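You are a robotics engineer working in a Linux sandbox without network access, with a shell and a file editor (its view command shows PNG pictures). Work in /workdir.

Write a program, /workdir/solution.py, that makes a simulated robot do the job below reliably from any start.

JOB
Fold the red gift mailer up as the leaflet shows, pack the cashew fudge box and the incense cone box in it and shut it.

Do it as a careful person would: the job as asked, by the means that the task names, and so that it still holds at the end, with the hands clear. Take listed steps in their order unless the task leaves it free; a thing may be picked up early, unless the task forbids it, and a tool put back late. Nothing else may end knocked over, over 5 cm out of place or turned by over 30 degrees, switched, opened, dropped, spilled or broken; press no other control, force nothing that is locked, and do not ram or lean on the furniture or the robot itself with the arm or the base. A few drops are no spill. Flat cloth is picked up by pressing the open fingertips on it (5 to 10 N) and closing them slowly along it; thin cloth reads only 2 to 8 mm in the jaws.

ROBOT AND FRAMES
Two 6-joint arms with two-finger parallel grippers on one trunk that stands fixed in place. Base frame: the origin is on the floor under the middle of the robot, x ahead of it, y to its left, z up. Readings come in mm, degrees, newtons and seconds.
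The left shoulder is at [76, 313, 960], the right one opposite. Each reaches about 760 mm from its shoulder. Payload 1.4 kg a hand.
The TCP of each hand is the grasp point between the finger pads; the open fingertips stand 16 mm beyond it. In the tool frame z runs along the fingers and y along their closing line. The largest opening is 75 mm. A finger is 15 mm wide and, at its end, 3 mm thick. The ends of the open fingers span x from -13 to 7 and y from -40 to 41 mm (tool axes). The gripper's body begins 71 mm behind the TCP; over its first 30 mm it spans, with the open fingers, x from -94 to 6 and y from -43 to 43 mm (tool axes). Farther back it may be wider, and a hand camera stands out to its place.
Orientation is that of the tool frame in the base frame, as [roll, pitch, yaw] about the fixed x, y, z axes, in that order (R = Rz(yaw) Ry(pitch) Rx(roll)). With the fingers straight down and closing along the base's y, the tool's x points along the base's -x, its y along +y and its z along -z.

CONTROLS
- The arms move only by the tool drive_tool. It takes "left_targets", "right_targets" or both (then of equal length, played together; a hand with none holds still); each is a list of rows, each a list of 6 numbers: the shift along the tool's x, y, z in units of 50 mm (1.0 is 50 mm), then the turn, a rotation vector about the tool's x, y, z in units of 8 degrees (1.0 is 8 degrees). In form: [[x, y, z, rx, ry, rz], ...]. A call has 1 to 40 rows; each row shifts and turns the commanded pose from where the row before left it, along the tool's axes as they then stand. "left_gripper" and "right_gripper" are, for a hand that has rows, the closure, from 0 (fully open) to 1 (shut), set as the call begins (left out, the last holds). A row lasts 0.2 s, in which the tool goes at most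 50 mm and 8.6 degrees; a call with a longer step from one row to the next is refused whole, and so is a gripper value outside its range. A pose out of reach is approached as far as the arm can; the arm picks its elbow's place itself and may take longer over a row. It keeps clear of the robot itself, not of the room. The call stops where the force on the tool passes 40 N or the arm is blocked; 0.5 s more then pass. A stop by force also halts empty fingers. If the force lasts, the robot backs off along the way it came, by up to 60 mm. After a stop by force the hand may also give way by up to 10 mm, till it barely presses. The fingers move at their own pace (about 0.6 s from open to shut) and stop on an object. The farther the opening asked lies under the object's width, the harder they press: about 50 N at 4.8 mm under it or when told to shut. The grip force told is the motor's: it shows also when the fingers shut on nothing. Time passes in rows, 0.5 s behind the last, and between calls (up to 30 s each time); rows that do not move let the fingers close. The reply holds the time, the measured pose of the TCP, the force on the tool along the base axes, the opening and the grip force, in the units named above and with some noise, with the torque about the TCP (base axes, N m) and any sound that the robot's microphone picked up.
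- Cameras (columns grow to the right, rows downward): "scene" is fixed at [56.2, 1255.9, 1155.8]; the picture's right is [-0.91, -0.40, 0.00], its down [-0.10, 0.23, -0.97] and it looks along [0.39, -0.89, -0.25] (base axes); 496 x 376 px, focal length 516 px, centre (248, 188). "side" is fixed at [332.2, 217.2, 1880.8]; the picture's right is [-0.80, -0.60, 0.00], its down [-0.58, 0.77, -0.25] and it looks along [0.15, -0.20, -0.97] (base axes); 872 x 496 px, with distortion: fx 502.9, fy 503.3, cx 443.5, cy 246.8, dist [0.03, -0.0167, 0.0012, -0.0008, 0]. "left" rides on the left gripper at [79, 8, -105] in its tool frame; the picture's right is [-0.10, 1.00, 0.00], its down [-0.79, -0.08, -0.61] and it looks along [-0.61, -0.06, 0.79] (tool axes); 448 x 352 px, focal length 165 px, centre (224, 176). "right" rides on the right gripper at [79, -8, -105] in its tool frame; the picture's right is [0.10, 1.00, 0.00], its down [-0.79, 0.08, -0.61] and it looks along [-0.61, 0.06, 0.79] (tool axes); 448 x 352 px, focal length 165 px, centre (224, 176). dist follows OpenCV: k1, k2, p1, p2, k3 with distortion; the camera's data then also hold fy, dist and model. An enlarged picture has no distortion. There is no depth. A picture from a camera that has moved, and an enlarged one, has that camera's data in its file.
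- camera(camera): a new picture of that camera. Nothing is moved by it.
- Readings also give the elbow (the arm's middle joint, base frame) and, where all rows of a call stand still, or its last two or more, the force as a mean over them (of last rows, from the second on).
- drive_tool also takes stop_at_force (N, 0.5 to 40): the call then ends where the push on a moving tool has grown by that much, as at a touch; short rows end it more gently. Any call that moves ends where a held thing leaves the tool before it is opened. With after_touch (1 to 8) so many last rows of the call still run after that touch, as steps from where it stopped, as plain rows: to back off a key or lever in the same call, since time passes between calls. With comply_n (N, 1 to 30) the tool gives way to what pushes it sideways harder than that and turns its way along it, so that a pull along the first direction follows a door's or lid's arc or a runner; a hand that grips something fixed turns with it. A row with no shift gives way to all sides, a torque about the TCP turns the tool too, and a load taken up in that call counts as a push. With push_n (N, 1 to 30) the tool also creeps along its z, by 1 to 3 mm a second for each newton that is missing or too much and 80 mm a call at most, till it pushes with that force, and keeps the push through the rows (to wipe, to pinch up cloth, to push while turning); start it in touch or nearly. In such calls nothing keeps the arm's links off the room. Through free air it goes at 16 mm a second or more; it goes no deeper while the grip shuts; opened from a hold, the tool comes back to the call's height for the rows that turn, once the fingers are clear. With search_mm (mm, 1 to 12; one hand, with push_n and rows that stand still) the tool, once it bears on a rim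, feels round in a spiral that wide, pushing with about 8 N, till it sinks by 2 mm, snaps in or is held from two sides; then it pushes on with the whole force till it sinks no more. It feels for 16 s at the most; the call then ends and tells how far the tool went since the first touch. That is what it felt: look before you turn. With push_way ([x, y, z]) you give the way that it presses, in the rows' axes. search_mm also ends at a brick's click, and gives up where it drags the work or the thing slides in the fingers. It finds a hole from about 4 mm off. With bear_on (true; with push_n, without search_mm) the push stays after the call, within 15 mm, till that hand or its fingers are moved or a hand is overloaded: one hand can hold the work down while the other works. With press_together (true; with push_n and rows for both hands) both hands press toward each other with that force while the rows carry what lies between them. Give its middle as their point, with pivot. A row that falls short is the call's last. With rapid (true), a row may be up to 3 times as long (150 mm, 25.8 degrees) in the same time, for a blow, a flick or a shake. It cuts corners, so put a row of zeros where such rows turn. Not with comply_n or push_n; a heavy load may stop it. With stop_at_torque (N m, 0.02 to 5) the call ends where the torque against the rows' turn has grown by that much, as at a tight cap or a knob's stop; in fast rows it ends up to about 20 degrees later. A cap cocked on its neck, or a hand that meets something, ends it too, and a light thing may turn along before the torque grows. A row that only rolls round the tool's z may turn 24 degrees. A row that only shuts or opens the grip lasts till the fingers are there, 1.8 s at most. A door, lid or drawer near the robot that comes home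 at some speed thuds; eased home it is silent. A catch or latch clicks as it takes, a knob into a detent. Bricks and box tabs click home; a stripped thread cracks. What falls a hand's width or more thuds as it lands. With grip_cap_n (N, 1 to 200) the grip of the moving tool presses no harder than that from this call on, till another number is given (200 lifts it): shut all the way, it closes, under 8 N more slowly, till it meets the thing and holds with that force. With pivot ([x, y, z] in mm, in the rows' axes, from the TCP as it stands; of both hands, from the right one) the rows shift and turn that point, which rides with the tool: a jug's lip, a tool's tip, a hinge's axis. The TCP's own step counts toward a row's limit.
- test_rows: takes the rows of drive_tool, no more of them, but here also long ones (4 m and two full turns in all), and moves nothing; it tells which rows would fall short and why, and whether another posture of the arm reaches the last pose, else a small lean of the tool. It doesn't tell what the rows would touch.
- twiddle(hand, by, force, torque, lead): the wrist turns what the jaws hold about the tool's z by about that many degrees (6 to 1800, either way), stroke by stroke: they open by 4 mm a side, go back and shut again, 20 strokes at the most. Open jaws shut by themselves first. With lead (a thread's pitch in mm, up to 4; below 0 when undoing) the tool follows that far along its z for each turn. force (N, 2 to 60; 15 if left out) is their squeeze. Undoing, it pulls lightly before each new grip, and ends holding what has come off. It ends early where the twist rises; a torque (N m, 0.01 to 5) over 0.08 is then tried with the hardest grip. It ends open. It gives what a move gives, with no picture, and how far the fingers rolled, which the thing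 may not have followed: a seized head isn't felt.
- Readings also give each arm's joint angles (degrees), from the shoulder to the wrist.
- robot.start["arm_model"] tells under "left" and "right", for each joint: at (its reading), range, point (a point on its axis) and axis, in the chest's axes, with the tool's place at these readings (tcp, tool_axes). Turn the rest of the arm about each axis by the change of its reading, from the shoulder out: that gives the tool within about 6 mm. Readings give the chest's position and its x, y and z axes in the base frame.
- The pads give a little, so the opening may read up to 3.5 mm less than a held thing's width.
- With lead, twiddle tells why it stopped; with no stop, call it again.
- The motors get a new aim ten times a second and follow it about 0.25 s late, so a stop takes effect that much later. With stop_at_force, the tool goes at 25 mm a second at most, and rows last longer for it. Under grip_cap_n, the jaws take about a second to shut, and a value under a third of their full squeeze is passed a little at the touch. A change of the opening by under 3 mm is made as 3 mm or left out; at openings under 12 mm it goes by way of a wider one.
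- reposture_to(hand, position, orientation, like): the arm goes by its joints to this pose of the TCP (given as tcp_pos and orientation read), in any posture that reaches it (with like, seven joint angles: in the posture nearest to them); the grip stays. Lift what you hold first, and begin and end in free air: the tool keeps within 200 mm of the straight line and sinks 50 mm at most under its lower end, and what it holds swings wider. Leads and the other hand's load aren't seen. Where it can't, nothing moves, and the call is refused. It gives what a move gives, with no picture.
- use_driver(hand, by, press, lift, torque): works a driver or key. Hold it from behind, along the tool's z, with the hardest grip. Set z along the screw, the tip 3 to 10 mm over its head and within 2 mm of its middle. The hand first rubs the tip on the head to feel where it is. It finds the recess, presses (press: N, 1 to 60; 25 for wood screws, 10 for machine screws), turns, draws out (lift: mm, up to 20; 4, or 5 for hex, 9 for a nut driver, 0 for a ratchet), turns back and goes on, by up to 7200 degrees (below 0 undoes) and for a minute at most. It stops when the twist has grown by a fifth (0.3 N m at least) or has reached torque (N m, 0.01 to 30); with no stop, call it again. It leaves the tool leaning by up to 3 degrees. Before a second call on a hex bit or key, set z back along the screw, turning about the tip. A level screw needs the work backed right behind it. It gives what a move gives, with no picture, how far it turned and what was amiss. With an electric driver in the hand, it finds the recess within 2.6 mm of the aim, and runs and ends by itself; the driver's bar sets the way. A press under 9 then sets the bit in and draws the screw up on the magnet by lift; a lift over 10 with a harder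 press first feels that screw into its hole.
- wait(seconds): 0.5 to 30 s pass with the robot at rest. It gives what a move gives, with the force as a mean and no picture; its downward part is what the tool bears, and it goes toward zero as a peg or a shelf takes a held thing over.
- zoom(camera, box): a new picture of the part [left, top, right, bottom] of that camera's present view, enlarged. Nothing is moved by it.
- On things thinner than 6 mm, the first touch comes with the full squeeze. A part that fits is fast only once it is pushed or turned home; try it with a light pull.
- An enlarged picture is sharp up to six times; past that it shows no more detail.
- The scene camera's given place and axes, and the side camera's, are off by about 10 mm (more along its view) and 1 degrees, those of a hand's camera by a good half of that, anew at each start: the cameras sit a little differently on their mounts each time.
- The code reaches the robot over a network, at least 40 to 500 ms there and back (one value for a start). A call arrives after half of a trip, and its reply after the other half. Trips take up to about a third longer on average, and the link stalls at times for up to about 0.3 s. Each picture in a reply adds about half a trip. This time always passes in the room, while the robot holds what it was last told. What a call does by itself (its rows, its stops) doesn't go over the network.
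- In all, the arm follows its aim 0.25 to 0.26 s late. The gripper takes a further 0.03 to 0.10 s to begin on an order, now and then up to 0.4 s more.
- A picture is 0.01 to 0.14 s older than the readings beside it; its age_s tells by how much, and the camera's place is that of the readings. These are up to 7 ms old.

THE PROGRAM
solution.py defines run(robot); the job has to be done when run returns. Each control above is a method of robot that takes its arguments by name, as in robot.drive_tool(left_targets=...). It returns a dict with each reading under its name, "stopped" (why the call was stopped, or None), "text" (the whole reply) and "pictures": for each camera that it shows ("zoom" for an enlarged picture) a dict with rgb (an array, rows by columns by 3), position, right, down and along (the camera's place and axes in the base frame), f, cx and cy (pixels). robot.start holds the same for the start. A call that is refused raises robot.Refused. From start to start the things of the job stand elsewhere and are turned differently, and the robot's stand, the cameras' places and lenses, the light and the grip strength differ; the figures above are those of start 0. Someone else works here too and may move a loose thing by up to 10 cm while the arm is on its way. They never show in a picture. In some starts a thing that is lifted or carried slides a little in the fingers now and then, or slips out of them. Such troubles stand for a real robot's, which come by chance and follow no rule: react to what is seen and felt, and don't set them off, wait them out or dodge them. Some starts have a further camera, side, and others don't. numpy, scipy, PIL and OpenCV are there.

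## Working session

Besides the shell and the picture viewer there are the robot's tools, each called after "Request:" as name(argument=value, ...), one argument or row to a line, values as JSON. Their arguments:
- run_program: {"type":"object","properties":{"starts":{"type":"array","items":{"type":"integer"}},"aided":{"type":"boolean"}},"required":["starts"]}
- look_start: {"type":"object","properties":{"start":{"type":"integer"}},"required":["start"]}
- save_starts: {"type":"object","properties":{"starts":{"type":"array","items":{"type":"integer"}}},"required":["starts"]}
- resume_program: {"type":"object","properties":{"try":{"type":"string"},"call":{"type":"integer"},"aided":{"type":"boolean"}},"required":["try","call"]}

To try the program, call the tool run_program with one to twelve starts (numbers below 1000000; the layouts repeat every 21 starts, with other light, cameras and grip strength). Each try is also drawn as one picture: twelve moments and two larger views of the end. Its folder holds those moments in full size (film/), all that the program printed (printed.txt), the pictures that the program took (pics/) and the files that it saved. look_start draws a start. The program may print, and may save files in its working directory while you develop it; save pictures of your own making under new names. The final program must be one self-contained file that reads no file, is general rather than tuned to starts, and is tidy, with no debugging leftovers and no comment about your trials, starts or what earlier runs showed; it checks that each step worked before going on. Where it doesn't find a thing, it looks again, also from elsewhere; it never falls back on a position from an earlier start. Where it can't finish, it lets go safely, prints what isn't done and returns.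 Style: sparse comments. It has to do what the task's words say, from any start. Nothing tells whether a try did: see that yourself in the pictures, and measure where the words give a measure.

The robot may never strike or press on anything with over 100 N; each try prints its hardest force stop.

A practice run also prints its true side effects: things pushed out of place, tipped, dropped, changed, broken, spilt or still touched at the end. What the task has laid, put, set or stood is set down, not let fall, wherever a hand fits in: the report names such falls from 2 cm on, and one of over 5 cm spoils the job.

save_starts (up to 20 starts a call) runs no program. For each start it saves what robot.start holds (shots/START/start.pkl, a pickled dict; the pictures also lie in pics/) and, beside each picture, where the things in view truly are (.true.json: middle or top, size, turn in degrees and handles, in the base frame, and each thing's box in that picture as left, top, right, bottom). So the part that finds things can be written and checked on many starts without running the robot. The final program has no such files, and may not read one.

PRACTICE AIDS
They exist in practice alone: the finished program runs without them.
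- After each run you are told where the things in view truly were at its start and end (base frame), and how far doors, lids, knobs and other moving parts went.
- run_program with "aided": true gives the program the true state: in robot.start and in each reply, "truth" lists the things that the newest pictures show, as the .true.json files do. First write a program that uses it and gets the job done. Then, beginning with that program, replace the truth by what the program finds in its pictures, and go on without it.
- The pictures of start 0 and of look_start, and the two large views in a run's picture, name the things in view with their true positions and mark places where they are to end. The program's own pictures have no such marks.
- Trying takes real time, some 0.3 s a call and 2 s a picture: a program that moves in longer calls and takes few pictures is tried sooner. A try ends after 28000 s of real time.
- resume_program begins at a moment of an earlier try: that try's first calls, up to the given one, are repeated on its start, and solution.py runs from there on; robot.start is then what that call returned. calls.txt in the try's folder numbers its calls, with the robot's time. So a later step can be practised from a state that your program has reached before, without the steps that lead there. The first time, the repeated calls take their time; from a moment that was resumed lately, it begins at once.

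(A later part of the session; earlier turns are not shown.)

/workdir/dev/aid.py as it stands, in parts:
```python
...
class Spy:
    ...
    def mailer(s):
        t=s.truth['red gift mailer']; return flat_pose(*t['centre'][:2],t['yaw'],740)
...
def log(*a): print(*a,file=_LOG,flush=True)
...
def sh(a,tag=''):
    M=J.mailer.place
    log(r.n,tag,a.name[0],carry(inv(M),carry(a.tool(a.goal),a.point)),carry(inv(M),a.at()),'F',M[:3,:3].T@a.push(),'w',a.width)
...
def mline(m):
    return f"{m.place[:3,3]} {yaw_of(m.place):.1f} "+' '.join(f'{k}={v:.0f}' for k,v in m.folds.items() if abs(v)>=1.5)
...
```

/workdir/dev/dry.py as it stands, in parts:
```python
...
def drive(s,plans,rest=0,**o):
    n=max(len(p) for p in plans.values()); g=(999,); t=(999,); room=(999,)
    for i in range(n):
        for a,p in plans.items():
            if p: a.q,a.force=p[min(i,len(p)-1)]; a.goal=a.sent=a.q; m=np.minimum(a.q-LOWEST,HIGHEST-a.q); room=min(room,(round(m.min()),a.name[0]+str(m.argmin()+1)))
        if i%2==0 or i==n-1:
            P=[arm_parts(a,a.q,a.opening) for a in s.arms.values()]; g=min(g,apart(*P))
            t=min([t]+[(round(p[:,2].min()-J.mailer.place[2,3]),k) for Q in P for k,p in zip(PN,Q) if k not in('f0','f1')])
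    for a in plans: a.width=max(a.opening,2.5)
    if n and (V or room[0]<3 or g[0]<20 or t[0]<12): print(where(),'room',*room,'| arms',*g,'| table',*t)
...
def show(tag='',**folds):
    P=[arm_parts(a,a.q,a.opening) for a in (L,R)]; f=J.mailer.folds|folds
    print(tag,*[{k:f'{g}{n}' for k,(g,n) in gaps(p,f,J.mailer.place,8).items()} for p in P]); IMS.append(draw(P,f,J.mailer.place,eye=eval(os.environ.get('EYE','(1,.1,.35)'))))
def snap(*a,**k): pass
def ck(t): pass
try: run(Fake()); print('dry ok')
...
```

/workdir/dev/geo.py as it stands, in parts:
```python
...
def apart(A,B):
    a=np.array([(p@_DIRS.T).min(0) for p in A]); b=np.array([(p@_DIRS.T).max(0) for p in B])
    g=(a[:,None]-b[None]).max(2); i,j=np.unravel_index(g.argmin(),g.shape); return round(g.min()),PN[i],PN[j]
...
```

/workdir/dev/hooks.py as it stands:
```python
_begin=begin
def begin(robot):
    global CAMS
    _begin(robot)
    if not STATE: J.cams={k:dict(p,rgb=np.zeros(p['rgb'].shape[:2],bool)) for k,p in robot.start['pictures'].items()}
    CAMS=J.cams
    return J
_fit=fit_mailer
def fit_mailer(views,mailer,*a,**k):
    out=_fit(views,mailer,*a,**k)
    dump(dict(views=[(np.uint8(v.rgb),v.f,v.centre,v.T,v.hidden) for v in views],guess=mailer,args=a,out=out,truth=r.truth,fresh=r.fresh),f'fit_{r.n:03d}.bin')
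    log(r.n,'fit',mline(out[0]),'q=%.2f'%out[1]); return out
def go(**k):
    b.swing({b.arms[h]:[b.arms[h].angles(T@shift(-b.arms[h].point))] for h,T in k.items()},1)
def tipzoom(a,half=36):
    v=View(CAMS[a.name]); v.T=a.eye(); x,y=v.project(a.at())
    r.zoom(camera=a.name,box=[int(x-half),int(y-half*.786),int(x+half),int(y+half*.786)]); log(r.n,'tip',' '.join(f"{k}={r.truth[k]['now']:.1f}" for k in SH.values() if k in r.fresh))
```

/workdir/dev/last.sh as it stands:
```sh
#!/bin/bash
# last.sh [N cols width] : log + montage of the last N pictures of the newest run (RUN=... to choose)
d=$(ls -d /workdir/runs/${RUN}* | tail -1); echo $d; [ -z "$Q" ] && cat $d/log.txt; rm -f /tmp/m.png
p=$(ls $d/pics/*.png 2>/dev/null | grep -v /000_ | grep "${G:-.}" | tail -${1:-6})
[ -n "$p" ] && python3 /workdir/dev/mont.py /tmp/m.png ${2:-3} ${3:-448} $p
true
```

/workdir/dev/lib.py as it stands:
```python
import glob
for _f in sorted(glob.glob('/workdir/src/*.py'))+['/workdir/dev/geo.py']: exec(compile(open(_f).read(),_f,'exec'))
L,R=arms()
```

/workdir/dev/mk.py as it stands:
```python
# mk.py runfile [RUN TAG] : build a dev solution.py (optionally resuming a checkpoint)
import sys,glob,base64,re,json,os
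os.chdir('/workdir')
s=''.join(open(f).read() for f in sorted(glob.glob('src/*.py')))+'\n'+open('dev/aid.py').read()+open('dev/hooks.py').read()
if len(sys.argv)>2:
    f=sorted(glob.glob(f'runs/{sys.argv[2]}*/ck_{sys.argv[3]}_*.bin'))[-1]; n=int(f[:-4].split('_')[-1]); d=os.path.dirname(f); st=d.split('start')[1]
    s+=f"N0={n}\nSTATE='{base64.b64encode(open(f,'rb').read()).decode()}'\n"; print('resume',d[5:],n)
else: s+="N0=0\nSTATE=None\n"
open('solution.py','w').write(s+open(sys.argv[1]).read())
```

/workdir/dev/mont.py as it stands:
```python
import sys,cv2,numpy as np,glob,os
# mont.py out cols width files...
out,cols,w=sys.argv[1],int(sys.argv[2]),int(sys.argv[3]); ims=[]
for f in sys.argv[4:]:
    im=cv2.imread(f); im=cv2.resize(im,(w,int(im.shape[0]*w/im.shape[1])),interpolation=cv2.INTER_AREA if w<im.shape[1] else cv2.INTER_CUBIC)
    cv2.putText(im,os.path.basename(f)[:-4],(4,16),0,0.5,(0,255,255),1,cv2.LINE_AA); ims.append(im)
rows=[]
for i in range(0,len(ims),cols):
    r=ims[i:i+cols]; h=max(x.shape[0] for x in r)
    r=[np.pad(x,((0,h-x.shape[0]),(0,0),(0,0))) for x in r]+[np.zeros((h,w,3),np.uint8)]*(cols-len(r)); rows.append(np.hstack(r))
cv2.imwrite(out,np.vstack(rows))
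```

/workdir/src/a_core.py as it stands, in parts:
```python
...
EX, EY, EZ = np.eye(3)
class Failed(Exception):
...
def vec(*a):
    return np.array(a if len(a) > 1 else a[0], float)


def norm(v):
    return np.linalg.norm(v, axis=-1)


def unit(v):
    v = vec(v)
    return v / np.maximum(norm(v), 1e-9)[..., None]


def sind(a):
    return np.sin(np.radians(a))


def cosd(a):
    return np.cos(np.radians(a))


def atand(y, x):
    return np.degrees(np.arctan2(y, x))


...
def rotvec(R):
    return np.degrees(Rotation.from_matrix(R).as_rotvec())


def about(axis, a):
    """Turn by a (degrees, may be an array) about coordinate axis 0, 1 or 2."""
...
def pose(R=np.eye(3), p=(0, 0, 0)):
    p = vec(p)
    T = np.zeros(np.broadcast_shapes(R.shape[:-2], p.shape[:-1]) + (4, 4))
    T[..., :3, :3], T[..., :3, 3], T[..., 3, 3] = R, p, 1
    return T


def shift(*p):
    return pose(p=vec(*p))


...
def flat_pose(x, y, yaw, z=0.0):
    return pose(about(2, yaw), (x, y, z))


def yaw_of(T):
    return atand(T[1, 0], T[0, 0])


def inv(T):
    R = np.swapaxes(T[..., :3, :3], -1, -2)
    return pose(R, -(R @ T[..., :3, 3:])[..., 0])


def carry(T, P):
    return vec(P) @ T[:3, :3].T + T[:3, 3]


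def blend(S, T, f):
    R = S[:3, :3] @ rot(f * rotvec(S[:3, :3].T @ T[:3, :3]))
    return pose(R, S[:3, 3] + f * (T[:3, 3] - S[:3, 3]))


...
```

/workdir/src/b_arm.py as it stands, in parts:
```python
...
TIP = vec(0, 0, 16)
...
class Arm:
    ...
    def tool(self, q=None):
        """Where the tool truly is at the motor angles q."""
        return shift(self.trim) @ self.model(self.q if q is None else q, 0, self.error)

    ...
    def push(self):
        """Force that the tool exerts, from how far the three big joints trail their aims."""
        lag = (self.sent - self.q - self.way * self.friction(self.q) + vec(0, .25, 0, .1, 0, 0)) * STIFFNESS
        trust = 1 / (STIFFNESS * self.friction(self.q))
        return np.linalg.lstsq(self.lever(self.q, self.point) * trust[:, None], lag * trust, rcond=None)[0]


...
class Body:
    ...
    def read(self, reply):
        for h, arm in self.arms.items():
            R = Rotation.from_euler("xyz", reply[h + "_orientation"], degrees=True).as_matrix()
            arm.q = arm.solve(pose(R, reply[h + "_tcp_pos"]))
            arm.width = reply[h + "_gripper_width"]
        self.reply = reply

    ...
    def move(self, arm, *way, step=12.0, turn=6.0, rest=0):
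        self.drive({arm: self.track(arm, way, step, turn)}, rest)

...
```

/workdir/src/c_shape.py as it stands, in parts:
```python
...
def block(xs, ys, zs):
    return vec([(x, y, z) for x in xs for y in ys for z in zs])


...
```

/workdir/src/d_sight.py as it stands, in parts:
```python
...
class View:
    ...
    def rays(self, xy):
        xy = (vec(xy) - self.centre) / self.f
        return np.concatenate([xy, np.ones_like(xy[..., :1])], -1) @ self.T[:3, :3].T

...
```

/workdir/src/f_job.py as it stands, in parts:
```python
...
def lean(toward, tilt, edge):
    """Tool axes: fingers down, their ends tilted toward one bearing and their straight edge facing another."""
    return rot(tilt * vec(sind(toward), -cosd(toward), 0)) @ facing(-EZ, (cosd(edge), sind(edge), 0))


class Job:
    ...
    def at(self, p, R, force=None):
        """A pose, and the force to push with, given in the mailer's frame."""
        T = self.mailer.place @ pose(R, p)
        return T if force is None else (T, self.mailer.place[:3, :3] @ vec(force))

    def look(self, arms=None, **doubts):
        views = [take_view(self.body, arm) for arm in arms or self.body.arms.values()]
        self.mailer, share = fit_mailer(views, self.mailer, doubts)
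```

```bash
cd /workdir && dev/last.sh 10 5 300
```

```text
/workdir/runs/027_start28
63 fit [429.1 182.4 740.3] -18.8  q=0.96
64  l [-30.  25.   4.] [-32.7  27.1  -0. ] F [  0.1  -6.1 -21. ] w 0.0
66  r [ -30. -124.    0.] [ -29.5 -121.7    0.4] F [-0.  11.8 -1.6] w 0.0
   a -1.0 r 60.2 along 11.8 across -1.8
   a 2.8 r 59.8 along 12.9 across 2.1
   a 8.5 r 59.3 along 13.2 across 2.3
   a 8.5 r 59.4 along 13.8 across 1.4
70 snap F=7
   a 8.3 r 59.4 along 13.1 across 2.1
   a 8.5 r 59.5 along 13.1 across 2.8
   a 9.5 r 59.4 along 13.3 across 3.6
74 snap F=8
   a 13.0 r 59.3 along 13.4 across 4.6
   a 15.9 r 59.3 along 13.8 across 5.5
   a 18.3 r 60.1 along 14.0 across 6.2
78 snap F=16
   a 25.1 r 60.4 along 13.3 across 8.1
   a 120.7 r 121.5 along -0.0 across 1.7
   a 120.7 r 121.5 along -0.0 across 1.7
81 snap F=28
   a 134.1 r 65.8 along 1.6 across 0.5
83 snap F=28
   a 102.4 r 52.0 along 0.6 across -0.4
85 snap F=28
   a 57.6 r 53.3 along 0.9 across -0.1
87 snap F=28
91 fit [433.4 182.4 740.3] -18.7 F=86 q=0.54
92 snap F=28
== ck F 92 66s
```

```bash
cd /workdir
grep -h -B2 '!!' runs/019*/log.txt runs/020*/log.txt | cut -c1-420; tail -n 3 runs/020_start11/printed.txt; ls runs/020_start11/film; python3 dev/mont.py /tmp/m.png 3 480 $(for s in 019_start9 019_start14 020_start11; do ls runs/$s/film/*.png | tail -1; done)
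```

```text
right 25 0 6.3 -6 3.8
right 25 90 5.7 -6 2.9
  !! 81 ["right hand out of reach, approached as far as the arm can: row 10 (row 10: the arm would meet the robot's body; short by 12.0 mm and 2.0 degrees)"]
--
  -0.1   0.2   0.2  -0.   -0.2   0.2   0.1   0.3   0.2   0.1  -0.2  -0.2  -0.1   0.3   0.    0.1  -0.2  -0.    0.1   0.2   0.3  -0.1  -0.2   0.    0.2   0.3   0.4  -0.3  -0.3  -0.3  -0.1  23.6   0.3 -20.4]
right 25 90 4.8 -4 2.1
  !! 78 ["right hand out of reach, approached as far as the arm can: row 3 (row 3: the arm would meet the robot's body; short by 11.0 mm and 2.0 degrees)"]
--
right 25 0 0.9 -5 -0.6
right 25 90 -1.4 -4 -3.2
  !! 86 ["right hand out of reach, approached as far as the arm can: row 10 (row 10: the arm would meet the robot's body; short by 11.0 mm and 1.0 degrees)"]
  File "solution.py", line 306, in drive
    raise Failed("an arm was stopped: " + str(self.reply["stopped"] or "out of reach"))
<run_path>.Failed: an arm was stopped: out of reach
00_0s.png
01_15s.png
02_43s.png
03_65s.png
04_84s.png
05_100s.png
06_128s.png
07_144s.png
08_160s.png
09_184s.png
10_222s.png
11_239s.png
```

View /tmp/m.png

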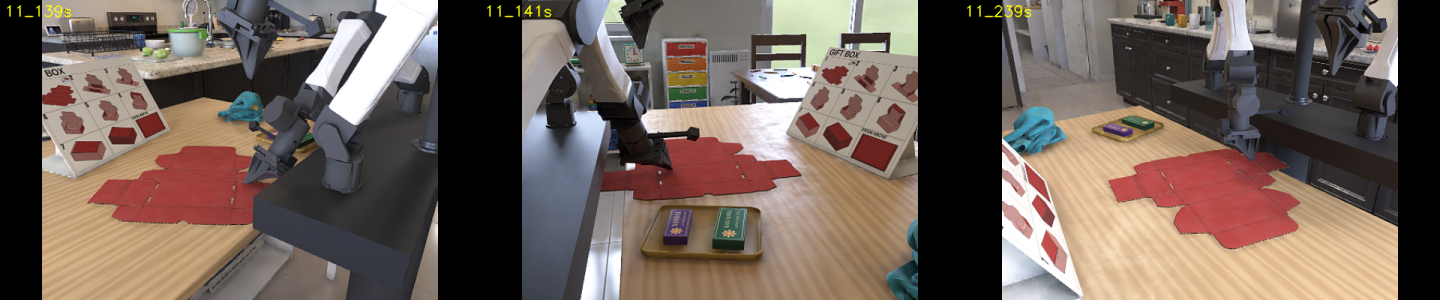

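```bash
cd /workdir && cat > /tmp/a.py <<'E'
exec(open('/workdir/dev/lib.py').read())
v=View(pickle.load(open('shots/0/start.pkl','rb'))['pictures']['side'])
d=v.rays([(689,184),(788,249),(476,494),(615,494),(703,258)])
print(v.T[:3,3]+d*((893-v.T[2,3])/d[:,2:]))
E
python3 /tmp/a.py
python3 - <<'E'
s=open('/workdir/dev/dry.py').read()
s=s.replace("g=min(g,apart(*P))","g=min(g,apart(*P),*[apart(p[:-1],[block((-70,172),(-400,400),(830,895))])[:2]+('BEAM',) for p in P])")
s=s.replace("def snap(*a,**k): pass","def snap(*a,**k): pass\ntipzoom=snap")
open('/workdir/dev/dry.py','w').write(s)
E
cat > /tmp/r.py <<'E'
def front():
    P=J.at; U=-30; L.opening=0; R.opening=0
    H=lean(-90,30,180)
    def Q(t,c=0,y=0): return about(2,y)@lean(90,t,180)@about(1,c)
    R.point=vec(-5,2,16)
    go(left=P((U,70,70),H),right=P((U,-135,70),Q(0))); J.look()
    b.move(L,P((U,25,10),H),P((U,25,4),H,(0,0,-5)),P((U,25,4),H,(0,-4,-20))); sh(L)
    Q0=Q(-3,0,10)
    b.move(R,P((U,-132,30),Q0),P((U,-130,8),Q0)); b.move(R,P((U,-130,0),Q0,(0,0,-2)),P((U,-125,0),Q0,(0,4,-2)),P((U,-123,0),Q0,(0,8,-2)),step=3); sh(R)
    def arc(a,rr,Rm,along,across):
        e=vec(0,-cosd(a),sind(a)); n=vec(0,sind(a),cosd(a)); return P(vec(U,-61.5,1.5)+rr*e,Rm,across*n-along*e)
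    def rep(pic=True):
        p=carry(inv(J.mailer.place),R.at())-(U,-61.5,1.5); F=J.mailer.place[:3,:3].T@R.push(); e=unit(p*(0,1,1))
        out=(atand(p[2],-p[1]),norm(p[1:]),-F@e,F@(0,e[2],-e[1])); log('   a %.1f r %.1f along %.1f across %.1f'%out,J.mailer.place[:3,:3].T@(R.at(vec(5,2,16))-R.at()))
        if pic: tipzoom(R,50)
        return out
    a,r0,al,ac=rep(False)
    for f in (2,3,4,5):
        b.move(R,arc(10,r0,Q0,8,f)); a,rr,al,ac=rep(False)
        if a>7.5: break
    for Rm in (Q(10,-25,10),Q(25,-25,0),Q(38,-25,0),Q(48,-20,0)):
        b.move(R,arc(10,r0-3,Rm,8,f),turn=3); rep(); show(F=10)
    for w in ((20,50,Q(48,-10),3,7),(30,50,Q(45),0,8),(50,50,Q(40),0,5),(75,52,Q(30),0,3),(100,52,Q(25),0,3),(130,52,Q(25),0,4),(150,52,Q(25),0,5),(125,52,Q(25),0,2),(100,52,Q(25),0,0),(60,55,Q(25),0,0)):
        b.move(R,arc(*w),step=4,turn=3); rep()
    b.move(R,P((U,-110,130),Q(25)))
    T=L.tool()@shift(TIP); b.move(L,T,P((U,90,100),H)); J.mailer.folds['F']=90; J.look(F=20); snap(0,-50,40,130); ck('F')
def run(robot):
    begin(robot); front()
E
sed -i 's/for k in SH.values() if k in r.fresh))/for k in SH.values() if k in r.fresh and abs(r.truth[k]["now"])>=.5))/' dev/hooks.py
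python3 dev/mk.py /tmp/r.py 022 drag && python3 dev/dry.py 2>&1 | tail; grep ' a ' /tmp/log.txt | head -7
```

```text
[[ 152.  -399.7  893. ]
 [ -78.8 -397.9  893. ]
 [ 158.7  349.3  893. ]
 [ -41.5  198.9  893. ]
 [  49.4 -278.2  893. ]]
resume 022_start28 60
 {'table': '3f0', 'base': '0f0'} {'table': '6f0', 'F': '-3f0'}
 {'table': '3f0', 'base': '0f0'} {'table': '5f0', 'F': '-3f0'}
 {'table': '3f0', 'base': '0f0'} {'table': '5f0', 'F': '-2f0'}
 {'table': '3f0', 'base': '0f0'} {'table': '5f0', 'F': '-2f0'}
dry ok
   a -1.4 r 61.5 along -0.2 across -7.1 [-9.8 -1.7  0. ]
   a 10.0 r 61.5 along 1.2 across -6.9 [-9.8 -1.7  0. ]
   a 10.0 r 58.5 along 2.3 across -3.9 [-9.1 -0.9 -4.2]
   a 10.0 r 58.5 along 3.7 across -4.2 [-9.1  1.8 -3.8]
   a 10.0 r 58.5 along 5.2 across -4.0 [-9.1  2.6 -3.3]
   a 10.0 r 58.5 along 5.6 across -3.1 [-9.4  2.5 -2.3]
   a 20.0 r 50.0 along 6.0 across -2.1 [-9.8  1.3 -1.2]
```

Request:
resume_program(
  try="022_start28",
  call=60,
  aided=true,
)

```text
start 28: the program ran to its end; ended at 201 s after 40 calls; force stops 0; side effects: none; picture: runs/028_start28/film.png
truly, at the start (base frame, mm): red gift mailer middle [498.0, 224.0, 741.0], turned -60.0 degrees; cashew fudge box middle [391.0, -28.0, 753.0], turned 169.0 degrees; red gift mailer inside top [502.0, 226.0, 743.0], turned -60.0 degrees; incense cone box middle [376.0, -120.0, 752.0], turned 174.0 degrees; red gift mailer left front ear middle [355.0, 288.0, 741.0], turned to -0.0 degrees (shut 90.0, open 0.0); red gift mailer front wall middle [418.0, 177.0, 741.0], turned to 0.0 degrees (shut 90.0, open 0.0); red gift mailer left outer wall middle [431.0, 341.0, 741.0], turned to 0.0 degrees (shut 90.0, open 0.0); red gift mailer left wall top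 middle [413.0, 371.0, 741.0], turned to 0.0 degrees (shut 90.0, open 0.0); red gift mailer left inner wall middle [396.0, 400.0, 741.0], turned to 0.0 degrees (shut 90.0, open 0.0); red gift mailer left back ear middle [514.0, 380.0, 741.0], turned to 0.0 degrees (shut 90.0, open 0.0); red gift mailer right front ear middle [483.0, 67.0, 741.0], turned to -0.0 degrees (shut 90.0, open 0.0); red gift mailer back wall middle [579.0, 270.0, 741.0], turned to -0.0 degrees (shut 90.0, open 0.0); red gift mailer right outer wall middle [566.0, 107.0, 741.0], turned to 0.0 degrees (shut 90.0, open 0.0); red gift mailer right wall top middle [583.0, 77.0, 741.0], turned to 0.0 degrees (shut 90.0, open 0.0); gold gift tray middle [384.0, -72.0, 746.0], turned 171.0 degrees; red gift mailer left lid wing middle [601.0, 416.0, 741.0], turned to 0.0 degrees (shut 90.0, open 0.0)
truly, at the end (base frame, mm): red gift mailer middle [428.0, 179.0, 741.0], turned -19.0 degrees; cashew fudge box middle [391.0, -28.0, 753.0], turned 169.0 degrees; red gift mailer inside top [430.0, 183.0, 743.0], turned -19.0 degrees; incense cone box middle [376.0, -120.0, 752.0], turned 174.0 degrees; red gift mailer back wall middle [459.0, 267.0, 742.0], turned to 0.0 degrees (shut 90.0, open 0.0); red gift mailer lid middle [489.0, 354.0, 742.0], turned to -0.0 degrees (shut 90.0, open 0.0); red gift mailer left back ear middle [338.0, 308.0, 742.0], turned to 0.0 degrees (shut 90.0, open 0.0); red gift mailer front wall middle [398.0, 92.0, 742.0], turned to 0.0 degrees (shut 90.0, open 0.0); red gift mailer left lid wing middle [380.0, 392.0, 742.0], turned to 0.0 degrees (shut 90.0, open 0.0); red gift mailer left front ear middle [278.0, 135.0, 742.0], turned to 0.0 degrees (shut 90.0, open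 0.0); red gift mailer left outer wall middle [301.0, 224.0, 742.0], turned to 0.0 degrees (shut 90.0, open 0.0); red gift mailer right back ear middle [579.0, 224.0, 742.0], turned to 0.0 degrees (shut 90.0, open 0.0); red gift mailer left wall top middle [268.0, 235.0, 742.0], turned to 0.2 degrees (shut 90.0, open 0.0); red gift mailer right lid wing middle [598.0, 316.0, 742.0], turned to 0.0 degrees (shut 90.0, open 0.0); red gift mailer tuck flap middle [518.0, 436.0, 741.0], turned to 0.0 degrees (shut 90.0, open 0.0); gold gift tray middle [384.0, -72.0, 746.0], turned 171.0 degrees
truly, parts that move: red gift mailer left front ear turns from 90 (shut) to 0 (open) degrees: -0 at the start, -0 to -0 on the way, 0 at the end; red gift mailer front wall turns from 90 (shut) to 0 (open) degrees: 0 at the start, 0 to 0 on the way, 0 at the end; red gift mailer left outer wall turns from 90 (shut) to 0 (open) degrees: 0 at the start, 0 to 0 on the way, 0 at the end; red gift mailer left wall top turns from 90 (shut) to 0 (open) degrees: 0 at the start, 0 to 0.2 on the way, 0.2 at the end; red gift mailer left inner wall turns from 90 (shut) to 0 (open) degrees: 0 at the start, 0 to 0 on the way, -0 at the end; red gift mailer left back ear turns from 90 (shut) to 0 (open) degrees: 0 at the start, 0 to 0 on the way, 0 at the end; red gift mailer right front ear turns from 90 (shut) to 0 (open) degrees: -0 at the start, -0 to -0 on the way, 0 at the end; red gift mailer back wall turns from 90 (shut) to 0 (open) degrees: -0 at the start, -0 to -0 on the way, 0 at the end
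```

```bash
cd /workdir && sed -i 's/(-70,172)/(-75,156)/' dev/dry.py; dev/last.sh 17 6 260
```

```text
/workdir/runs/028_start28
63 fit [429.2 182.6 740.3] -18.8  q=0.95
64  l [-30.  25.   4.] [-31.9  28.5   0.2] F [  0.1  -4.5 -19.5] w 0.0
66  r [ -30. -123.    0.] [ -28.8 -121.6    0.1] F [-0.2  7.9 -2.3] w 0.0
   a -1.3 r 60.1 along 7.9 across -2.4 [-9.9 -1.7 -0.1]
   a 20.8 r 47.2 along 7.6 across -0.1 [-9.9 -1.6 -0.2]
   a 100.9 r 51.6 along 0.1 across 1.2 [-9.   0.1 -4.3]
69 tip 
   a 93.9 r 58.8 along -0.1 across 1.0 [-9.1  2.3 -3.5]
71 tip 
   a 83.2 r 62.1 along -1.0 across 0.6 [-9.1  2.9 -2.9]
73 tip 
   a 73.8 r 63.9 along -2.1 across -0.4 [-9.4  2.6 -2.2]
75 tip 
   a 89.4 r 85.9 along -0.9 across -1.8 [-9.8  1.5 -1.6]
77 tip 
   a 92.3 r 93.0 along -0.4 across -1.6 [-10.   -0.2  -0.8]
79 tip 
   a 91.8 r 82.9 along 1.1 across 0.7 [-10.   -0.2  -0.5]
81 tip 
   a 98.0 r 74.9 along 0.2 across -0.7 [-10.   -0.1  -0.3]
83 tip 
   a 112.8 r 69.1 along 0.1 across -0.1 [-10.   -0.1  -0.2]
85 tip 
   a 136.6 r 57.3 along 0.2 across 1.0 [-10.   -0.   -0.1]
87 tip 
   a 165.5 r 41.5 along -0.1 across 0.1 [-10.    0.   -0.1]
89 tip 
   a 130.4 r 55.0 along -0.2 across 0.5 [-10.   -0.   -0.1]
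91 tip 
   a 98.7 r 51.2 along 0.3 across 0.4 [-10.    0.    0.1]
93 tip 
   a 57.6 r 52.7 along -0.5 across 0.0 [-10.    0.    0.1]
95 tip 
99 fit [433.2 181.9 740.3] -18.7 F=109 q=0.61
100 snap 
== ck F 100 74s
```

View /tmp/m.png

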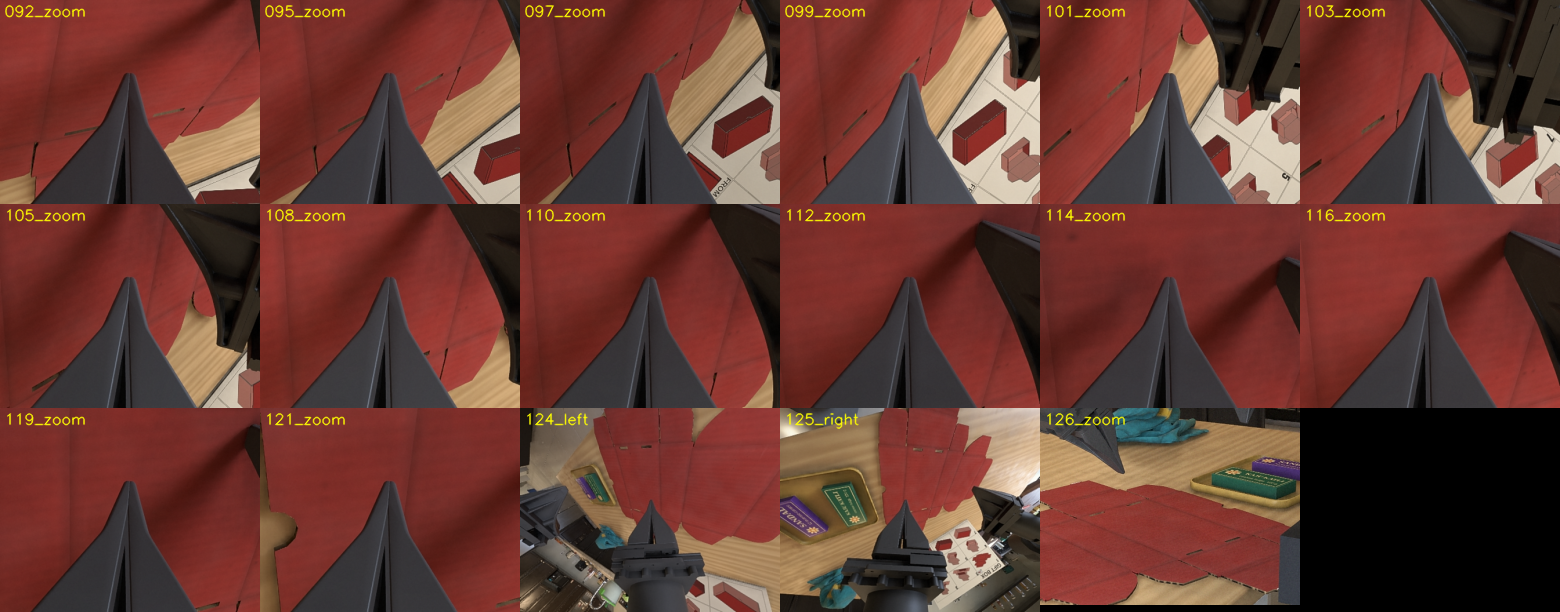

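```bash
cd /workdir && cat > /tmp/r.py <<'E'
def front():
    P=J.at; U=-30; L.opening=0; R.opening=0
    H=lean(-90,30,180)
    def Q(t,c=0,y=0): return about(2,y)@lean(90,t,180)@about(1,c)
    go(left=P((U,70,70),H),right=P((U,-135,70),Q(0))); J.look()
    b.move(L,P((U,30,10),H),P((U,30,4),H,(0,0,-5)),P((U,30,4),H,(0,-4,-20)))
    def arc(a,rr,Rm,along,across):
        e=vec(0,-cosd(a),sind(a)); n=vec(0,sind(a),cosd(a)); return P(vec(U,-61.5,1.5)+rr*e,Rm,across*n-along*e)
    def rep():
        p=carry(inv(J.mailer.place),R.at())-(U,-61.5,1.5); F=J.mailer.place[:3,:3].T@R.push(); e=unit(p*(0,1,1))
        out=(atand(p[2],-p[1]),norm(p[1:]),-F@e,F@(0,e[2],-e[1])); S.append('%.1f/%.1f(%.0f,%.1f)'%out)
        return out
    for op,x,seq in ((0,0,[(-3,),(15,),(30,),(45,),(57,)]),(0,0,[(-3,),(5,-20),(30,-20),(45,-20),(55,-10)]),(0,5,[(-3,0,-4),(15,18,-4),(30,18,-4),(45,15,-4),(55,10)]),
                     (50,0,[(5,),(15,),(30,),(45,),(57,)]),(50,0,[(5,),(10,-20),(30,-20),(45,-20),(55,-10)]),(50,5,[(5,0,-4),(15,18,-4),(30,18,-4),(45,15,-4),(55,10)]),
                     (0,5,[(-3,-15),(15,5),(30,10),(45,10),(55,10)])):
        S=[]; R.opening=op; R.point=vec(x,-op/2 if op else 2,16); Q0=Q(*seq[0])
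        b.move(R,P((U,-132,40),Q0),P((U,-130,8),Q0)); b.move(R,P((U,-130,0),Q0,(0,0,-2)),P((U,-125,0),Q0,(0,4,-2)),P((U,-123,0),Q0,(0,8,-2)),step=3)
        a,r0,al,ac=rep()
        for f in (1.5,2.5,3.3,4,4.7):
            b.move(R,arc(10,r0,Q0,8,f)); a,rr,al,ac=rep()
            if a>6.5: break
        S.append('|')
        for w in seq[1:]:
            if a>19 or rr<r0-4: break
            b.move(R,arc(10,r0,Q(*w),8,f-.5),turn=2.5); a,rr,al,ac=rep()
        if a<25: tipzoom(R,50)
        log(op,seq[1],*S)
        T=R.tool()@shift(R.point); b.move(R,T,shift(0,-10,20)@T,P((U,-132,50),Q0))
def run(robot):
    begin(robot); front()
E
python3 dev/mk.py /tmp/r.py 022 drag && python3 dev/dry.py 2>&1 | tail
```

```text
resume 022_start28 60
front:903<run:908 room 46 r5 | arms 93 cam BEAM | table 8 plate
front:906<run:908 room 13 r4 | arms 85 cam BEAM | table 8 plate
front:903<run:908 room 46 r5 | arms 93 cam BEAM | table 8 plate
front:906<run:908 room 24 r4 | arms 68 cam BEAM | table 8 plate
dry ok
```

Request:
resume_program(
  try="022_start28",
  call=60,
  aided=true,
)

```text
start 28: the program ran to its end; ended at 271 s after 63 calls; force stops 0; side effects: gift box is still touched; picture: runs/029_start28/film.png
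truly, at the start (base frame, mm): red gift mailer middle [498.0, 224.0, 741.0], turned -60.0 degrees; cashew fudge box middle [391.0, -28.0, 753.0], turned 169.0 degrees; red gift mailer inside top [502.0, 226.0, 743.0], turned -60.0 degrees; incense cone box middle [376.0, -120.0, 752.0], turned 174.0 degrees; red gift mailer left front ear middle [355.0, 288.0, 741.0], turned to -0.0 degrees (shut 90.0, open 0.0); red gift mailer front wall middle [418.0, 177.0, 741.0], turned to 0.0 degrees (shut 90.0, open 0.0); red gift mailer left outer wall middle [431.0, 341.0, 741.0], turned to 0.0 degrees (shut 90.0, open 0.0); red gift mailer left wall top middle [413.0, 371.0, 741.0], turned to 0.0 degrees (shut 90.0, open 0.0); red gift mailer left inner wall middle [396.0, 400.0, 741.0], turned to 0.0 degrees (shut 90.0, open 0.0); red gift mailer left back ear middle [514.0, 380.0, 741.0], turned to 0.0 degrees (shut 90.0, open 0.0); red gift mailer right front ear middle [483.0, 67.0, 741.0], turned to -0.0 degrees (shut 90.0, open 0.0); red gift mailer back wall middle [579.0, 270.0, 741.0], turned to -0.0 degrees (shut 90.0, open 0.0); red gift mailer right outer wall middle [566.0, 107.0, 741.0], turned to 0.0 degrees (shut 90.0, open 0.0); red gift mailer right wall top middle [583.0, 77.0, 741.0], turned to 0.0 degrees (shut 90.0, open 0.0); gold gift tray middle [384.0, -72.0, 746.0], turned 171.0 degrees; red gift mailer left lid wing middle [601.0, 416.0, 741.0], turned to 0.0 degrees (shut 90.0, open 0.0)
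truly, at the end (base frame, mm): red gift mailer middle [428.0, 179.0, 741.0], turned -19.0 degrees; cashew fudge box middle [392.0, -28.0, 753.0], turned 169.0 degrees; red gift mailer inside top [430.0, 183.0, 743.0], turned -19.0 degrees; incense cone box middle [377.0, -119.0, 752.0], turned 174.0 degrees; red gift mailer back wall middle [459.0, 267.0, 741.0], turned to 0.0 degrees (shut 90.0, open 0.0); red gift mailer front wall middle [398.0, 92.0, 743.0], turned to 2.6 degrees (shut 90.0, open 0.0); red gift mailer left back ear middle [338.0, 308.0, 742.0], turned to 0.0 degrees (shut 90.0, open 0.0); red gift mailer left outer wall middle [301.0, 224.0, 742.0], turned to 0.0 degrees (shut 90.0, open 0.0); red gift mailer left front ear middle [278.0, 135.0, 743.0], turned to 0.0 degrees (shut 90.0, open 0.0); red gift mailer left wall top middle [268.0, 235.0, 742.0], turned to 0.2 degrees (shut 90.0, open 0.0); red gift mailer lid middle [489.0, 354.0, 742.0], turned to -0.0 degrees (shut 90.0, open 0.0); gold gift tray middle [385.0, -72.0, 746.0], turned 171.0 degrees; red gift mailer left lid wing middle [380.0, 392.0, 742.0], turned to 0.0 degrees (shut 90.0, open 0.0); red gift mailer right back ear middle [579.0, 224.0, 742.0], turned to 0.0 degrees (shut 90.0, open 0.0); red gift mailer right outer wall middle [556.0, 135.0, 742.0], turned to 0.0 degrees (shut 90.0, open 0.0); red gift mailer right front ear middle [519.0, 51.0, 743.0], turned to 0.0 degrees (shut 90.0, open 0.0)
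truly, parts that move: red gift mailer left front ear turns from 90 (shut) to 0 (open) degrees: -0 at the start, -0 to -0 on the way, 0 at the end; red gift mailer front wall turns from 90 (shut) to 0 (open) degrees: 0 at the start, 0 to 16.7 on the way, 2.6 at the end; red gift mailer left outer wall turns from 90 (shut) to 0 (open) degrees: 0 at the start, 0 to 0 on the way, 0 at the end; red gift mailer left wall top turns from 90 (shut) to 0 (open) degrees: 0 at the start, 0 to 0.2 on the way, 0.2 at the end; red gift mailer left inner wall turns from 90 (shut) to 0 (open) degrees: 0 at the start, 0 to 0 on the way, -0 at the end; red gift mailer left back ear turns from 90 (shut) to 0 (open) degrees: 0 at the start, 0 to 0 on the way, 0 at the end; red gift mailer right front ear turns from 90 (shut) to 0 (open) degrees: -0 at the start, -0 to -0 on the way, 0 at the end; red gift mailer back wall turns from 90 (shut) to 0 (open) degrees: -0 at the start, -0 to -0 on the way, 0 at the end
```

```bash
cd /workdir && G=zoom dev/last.sh 7 4 300
```

```text
/workdir/runs/029_start28
63 fit [429.5 182.9 740.3] -18.8  q=0.90
0 (15,) -1.5/60.5(8,-0.8) 32.7/37.9(6,1.0) |
76 tip F=4.8
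0 (5, -20) -1.6/60.4(8,-2.2) 6.5/59.5(8,1.1) | 7.3/60.6(8,0.7) 6.8/61.7(8,1.6) 7.2/63.2(8,1.8) 4.5/63.0(5,3.6)
85 tip F=14.5
0 (15, 18, -4) -1.4/60.8(8,-2.2) 6.9/60.0(8,1.4) | 4.5/61.4(8,2.3) 5.2/61.7(7,2.1) 7.7/62.0(7,2.9) 12.2/62.3(7,3.5)
50 (15,) -1.0/60.4(8,-1.8) 9.0/59.8(8,1.4) | 6.1/60.6(8,1.0) 6.0/60.8(7,2.9) 6.0/61.7(7,2.9) 54.4/55.2(-0,1.2)
105 tip F=16.7
50 (10, -20) -1.2/60.7(8,-2.4) 2.4/59.9(7,3.1) 4.4/59.7(8,3.2) 6.5/59.6(8,3.7) 9.9/59.9(8,3.2) | 11.4/59.9(9,2.5) 10.4/61.2(9,2.7) 10.7/62.0(8,4.8) 15.8/58.3(3,6.6)
113 tip F=10.7
50 (15, 18, -4) -1.0/60.4(8,-1.6) 6.5/59.5(8,2.2) | 6.1/59.8(7,3.0) 5.1/59.4(7,2.6) 6.3/54.8(5,3.3)
122 tip F=13.9
0 (15, 5) -0.9/62.3(8,-1.9) 8.3/61.1(8,-0.2) | 6.2/61.1(7,2.8) 6.3/61.9(6,2.6) 5.8/62.7(6,3.1) 11.8/62.8(6,3.6)
```

```bash
cd /workdir && cat > /tmp/r.py <<'E'
def run(robot):
    begin(robot)
    G=pose(lean(0,0,180),(-137,0,3)); L.opening=75
    go(left=shift(0,0,60)@J.mailer.place@G)
    for N,d,turn,step,mu in ((12,(0,100),0,12,.35),(12,(-80,0),0,12,.35),(5,(80,0),0,12,.35),(12,(-80,0),0,3,.35),(12,(0,0),25,12,0),(24,(0,0),-25,12,0),(24,(0,-100),25,12,.35),(6,(0,100),-25,12,.35),(12,(0,-100),25,30,.35)):
        J.look([L]); M0=J.mailer.place; T0=M0@G; T1=shift(*d,0)@T0@pose(about(2,-turn)); f=N*(mu*unit(vec(*d,0))-EZ)
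        b.move(L,shift(0,0,8)@T0,(T0,-N*EZ)); S=L.tool()@shift(TIP)
        b.move(L,(T0,f),(T1,f),step=step,turn=step/3); T=L.tool()@shift(TIP); F=L.push()
        b.move(L,(T,-N*.7*EZ),T,shift(0,0,50)@T)
        E=T@inv(S)@M0; J.mailer.place=flat_pose(*E[:2,3],yaw_of(E),M0[2,3]); J.look([L]); D=shift(137,0,0)@inv(J.mailer.place)@E@shift(-137,0,0)
        log('RES',N,d,turn,step,'F',F,'lag',T1[:3,3]-T[:3,3],'slip',D[:2,3],round(yaw_of(D),1),'tilt',rotvec(E[:3,:3]@about(2,-yaw_of(E)))[:2])
E
python3 dev/mk.py /tmp/r.py 021 cal && python3 dev/dry.py 2>&1 | tail
```

```text
resume 021_start28 46
dry ok
```

Request:
resume_program(
  try="021_start28",
  call=46,
)

```text
start 28: the program ran to its end; ended at 206 s after 46 calls; force stops 0; side effects: none; picture: runs/030_start28/film.png
truly, at the start (base frame, mm): red gift mailer middle [498.0, 224.0, 741.0], turned -60.0 degrees; cashew fudge box middle [391.0, -28.0, 753.0], turned 169.0 degrees; red gift mailer inside top [502.0, 226.0, 743.0], turned -60.0 degrees; incense cone box middle [376.0, -120.0, 752.0], turned 174.0 degrees; red gift mailer left front ear middle [355.0, 288.0, 741.0], turned to -0.0 degrees (shut 90.0, open 0.0); red gift mailer front wall middle [418.0, 177.0, 741.0], turned to 0.0 degrees (shut 90.0, open 0.0); red gift mailer left outer wall middle [431.0, 341.0, 741.0], turned to 0.0 degrees (shut 90.0, open 0.0); red gift mailer left wall top middle [413.0, 371.0, 741.0], turned to 0.0 degrees (shut 90.0, open 0.0); red gift mailer left inner wall middle [396.0, 400.0, 741.0], turned to 0.0 degrees (shut 90.0, open 0.0); red gift mailer left back ear middle [514.0, 380.0, 741.0], turned to 0.0 degrees (shut 90.0, open 0.0); red gift mailer right front ear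 middle [483.0, 67.0, 741.0], turned to -0.0 degrees (shut 90.0, open 0.0); red gift mailer back wall middle [579.0, 270.0, 741.0], turned to -0.0 degrees (shut 90.0, open 0.0); red gift mailer right outer wall middle [566.0, 107.0, 741.0], turned to 0.0 degrees (shut 90.0, open 0.0); red gift mailer right wall top middle [583.0, 77.0, 741.0], turned to 0.0 degrees (shut 90.0, open 0.0); gold gift tray middle [384.0, -72.0, 746.0], turned 171.0 degrees; red gift mailer left lid wing middle [601.0, 416.0, 741.0], turned to 0.0 degrees (shut 90.0, open 0.0)
truly, at the end (base frame, mm): red gift mailer middle [449.0, 243.0, 742.0], turned -47.0 degrees; cashew fudge box middle [391.0, -28.0, 753.0], turned 169.0 degrees; red gift mailer inside top [452.0, 246.0, 743.0], turned -47.0 degrees; incense cone box middle [376.0, -120.0, 752.0], turned 174.0 degrees; red gift mailer left outer wall middle [357.0, 342.0, 741.0], turned to -0.0 degrees (shut 90.0, open 0.0); red gift mailer left wall top middle [333.0, 367.0, 742.0], turned to 0.4 degrees (shut 90.0, open 0.0); red gift mailer left front ear middle [295.0, 274.0, 742.0], turned to 0.0 degrees (shut 90.0, open 0.0); red gift mailer left inner wall middle [310.0, 392.0, 742.0], turned to 0.1 degrees (shut 90.0, open 0.0); red gift mailer left back ear middle [429.0, 399.0, 742.0], turned to 0.2 degrees (shut 90.0, open 0.0); red gift mailer front wall middle [382.0, 180.0, 742.0], turned to 0.2 degrees (shut 90.0, open 0.0); red gift mailer back wall middle [517.0, 307.0, 741.0], turned to -0.0 degrees (shut 90.0, open 0.0); red gift mailer left lid wing middle [506.0, 454.0, 742.0], turned to 0.0 degrees (shut 90.0, open 0.0); red gift mailer lid middle [584.0, 369.0, 741.0], turned to 0.0 degrees (shut 90.0,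 open 0.0); red gift mailer right outer wall middle [542.0, 145.0, 741.0], turned to -0.0 degrees (shut 90.0, open 0.0); red gift mailer right front ear middle [469.0, 87.0, 742.0], turned to -0.0 degrees (shut 90.0, open 0.0); red gift mailer right back ear middle [603.0, 213.0, 742.0], turned to 0.0 degrees (shut 90.0, open 0.0)
truly, parts that move: red gift mailer left front ear turns from 90 (shut) to 0 (open) degrees: -0 at the start, -0 to -0 on the way, 0 at the end; red gift mailer front wall turns from 90 (shut) to 0 (open) degrees: 0 at the start, 0 to 0.2 on the way, 0.2 at the end; red gift mailer left outer wall turns from 90 (shut) to 0 (open) degrees: 0 at the start, 0 to 0 on the way, -0 at the end; red gift mailer left wall top turns from 90 (shut) to 0 (open) degrees: 0 at the start, 0 to 0.4 on the way, 0.4 at the end; red gift mailer left inner wall turns from 90 (shut) to 0 (open) degrees: 0 at the start, 0 to 0.1 on the way, 0.1 at the end; red gift mailer left back ear turns from 90 (shut) to 0 (open) degrees: 0 at the start, 0 to 0.2 on the way, 0.2 at the end; red gift mailer right front ear turns from 90 (shut) to 0 (open) degrees: -0 at the start, -0 to -0 on the way, -0 at the end; red gift mailer back wall turns from 90 (shut) to 0 (open) degrees: -0 at the start, -0 to -0 on the way, -0 at the end
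```

```bash
cd /workdir && dev/last.sh | grep RES
```

```text
RES 12 (0, 100) 0 12 F [ -0.    4.7 -13. ] lag [-2.3  1.8  1.4] slip [-16.5  12.9] 4.5 tilt [-0.3 -0.9]
RES 12 (-80, 0) 0 12 F [ -4.2   0.5 -12.5] lag [4.  3.3 1. ] slip [ -8.8 -19.7] -2.7 tilt [-0.8 -0.3]
RES 5 (80, 0) 0 12 F [ 1.8 -0.5 -5.4] lag [ 2.3 -2.1  0.9] slip [17.2 26.8] 7.4 tilt [ 0.8 -0.1]
RES 12 (-80, 0) 0 3 F [ -4.1   0.4 -10.1] lag [3.8 4.8 1.3] slip [ 0.8 -6.3] -0.9 tilt [-0.3 -0.2]
RES 12 (0, 0) 25 12 F [ -0.7   2.  -13.2] lag [-5.  10.1  0.2] slip [9.2 6.7] 23.0 tilt [-1.6 -1. ]
RES 24 (0, 0) -25 12 F [  0.3  -3.5 -16.3] lag [12.  -8.5  2.5] slip [-9.1  5.9] -15.8 tilt [ 1.6 -0.7]
RES 24 (0, -100) 25 12 F [  0.3  -9.5 -19.7] lag [-1.  -2.9  2.1] slip [10.1 -0.2] 5.9 tilt [ 1.  -0.1]
RES 6 (0, 100) -25 12 F [ 0.4  1.7 -5.8] lag [ 1.4 -1.8  0.3] slip [-34.5  22. ] -14.9 tilt [ 0.2 -0.4]
RES 12 (0, -100) 25 30 F [  0.1  -5.1 -10. ] lag [ 1.1 -3.   0.9] slip [ 19.6 -11.6] 8.3 tilt [1.2 0.4]
```

```bash
cd /workdir
cat > dev/y1.py <<'E'
def drag(M1):
    M0=J.mailer.place; G=pose(lean(0,0,180),(-137,0,3))
    L.opening=75; L.point=TIP; go(left=shift(0,0,70)@M0@G)
    b.move(L,shift(0,0,8)@M0@G,(M0@G,-20*EZ))
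    W=np.array([blend(M0,M1,f)@G for f in np.linspace(0,1,9)]); D=unit(np.gradient(W[:,:3,3],axis=0))
    b.move(L,*[(T,7.5*d-20*EZ) for T,d in zip(W,D)],step=4)
    T=L.tool()@shift(TIP); b.move(L,(T,-14*EZ),T,shift(0,0,70)@T)
    J.mailer.place=flat_pose(*(T@inv(G))[:2,3],yaw_of(T@inv(G)),M0[2,3]); log(mline(J.mailer)); J.look([L])
def hold(a,p,H,f=(0,0,-20)):
    P=J.at; a.opening=0; a.point=TIP
    b.move(a,P((*p,12),H),P((*p,4),H,(0,0,-5)),P((*p,4),H,f))
def release(a,up=90):
    T=a.tool()@shift(a.point); b.move(a,(T,a.force*(0,0,.7)),T,shift(0,0,up)@T)
class Crank:
    def __init__(s,arm,hinge,bearing,edge):
        s.arm=arm; s.C=J.at((*hinge,1.5),about(2,bearing-90)); s.edge=edge-bearing+90; s.s=-cosd(s.edge); s.S=[]
    def Q(s,t,c=0,y=0): return about(2,y*s.s)@lean(90,t,s.edge)@about(1,c)
    def arc(s,a,rr,Q,along=0,across=0,down=0):
        e=vec(0,-cosd(a),sind(a)); n=vec(0,sind(a),cosd(a)); return s.C@pose(s.Q(*Q),rr*e-down*EZ),s.C[:3,:3]@(across*n-along*e)
    def rep(s):
        p=carry(inv(s.C),s.arm.at()); F=s.C[:3,:3].T@s.arm.push(); e=unit(p*(0,1,1))
        out=(atand(p[2],-p[1]),norm(p[1:]),-F@e,F@(0,e[2],-e[1])); s.S.append('%.1f/%.1f(%.0f,%.1f)'%out); return out
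    def flush(s): log(r.n,*s.S); s.S=[]
    def ready(s,length):
        s.arm.opening=26; s.arm.point=vec(0,-13*s.s,16); return s.arc(0,length+8,(5,),down=-60)[0]
    def scoop(s,length,h,N,F):
        A=s.arm; q=(5,)
        b.move(A,s.ready(length),s.arc(0,length+7,q,down=-6)); b.move(A,s.arc(0,length+7,q,0,-2,1.5),s.arc(0,length+1,q,4,-2,1.5),s.arc(0,length-1,q,N,-2,1.5),step=3)
        a,r0,al,ac=s.rep(); g=57.3*h/length
        for f in F:
            b.move(A,s.arc(g,r0,q,N,f),step=3); a,rr,al,ac=s.rep()
            if a>g*.65: break
        for q in ((12,-24),(32,-24,-8),(46,-20,-16)):
            if rr<r0-6: break
            b.move(A,s.arc(g,r0,q,N,f*.85),turn=2.5); a,rr,al,ac=s.rep()
        s.flush()
def front():
    P=J.at; U=-30; H=lean(-90,30,180); c=Crank(R,(U,-61.5),90,180); L.opening=0
    go(left=P((U,70,70),H),right=c.ready(63)); J.look(); hold(L,(U,35),H,(0,-4,-20))
    c.scoop(63,11,8,(1.5,2.5,3.3,4,4.7)); tipzoom(R,50)
    for w in ((20,52,(46,-10,-5),3,6),(30,50,(45,),0,7),(50,50,(40,),0,4),(75,52,(30,),0,3),(100,52,(25,),0,3),(130,52,(25,),0,4),(150,52,(25,),0,5),(125,52,(25,),0,2),(100,52,(25,),0,0),(60,55,(25,),0,0)):
        b.move(R,c.arc(*w),step=4,turn=3); c.rep(); c.flush(); tipzoom(R,100)
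        if r.truth.get('F',{'now':9})['now']<8: raise Failed('no')
    b.move(R,P((U,-110,130),lean(90,25,180))); release(L); J.mailer.folds['F']=90; J.look(F=20); snap(0,-50,40,130)
E
cat dev/y1.py > /tmp/r.py; cat >> /tmp/r.py <<'E'
def run(robot):
    begin(robot)
    for i in range(2): drag(flat_pose(435,195,0,J.mailer.place[2,3]))
    ck('drag'); front(); ck('F')
E
python3 dev/mk.py /tmp/r.py 021 cal && python3 dev/dry.py 2>&1 | tail
```

```text
resume 021_start28 46
go:873<front:917<run:926 room -8 r3 | arms 66 cam BEAM | table 101 f2
scoop:906<front:918<run:926 room -8 r3 | arms 114 plate j5 | table 35 f2
scoop:906<front:918<run:926 room 0 r3 | arms 102 plate j5 | table 35 f2
scoop:909<front:918<run:926 room -6 r3 | arms 103 plate j5 | table 35 f2
front:920<run:926 room -14 r3 | arms 35 plate f0 | table 35 f2
front:920<run:926 room -19 r3 | arms 14 plate f0 | table 35 f2
front:920<run:926 room -12 r3 | arms 17 plate f0 | table 35 f2
front:920<run:926 room -1 r3 | arms 46 plate f0 | table 35 f2
dry ok
```

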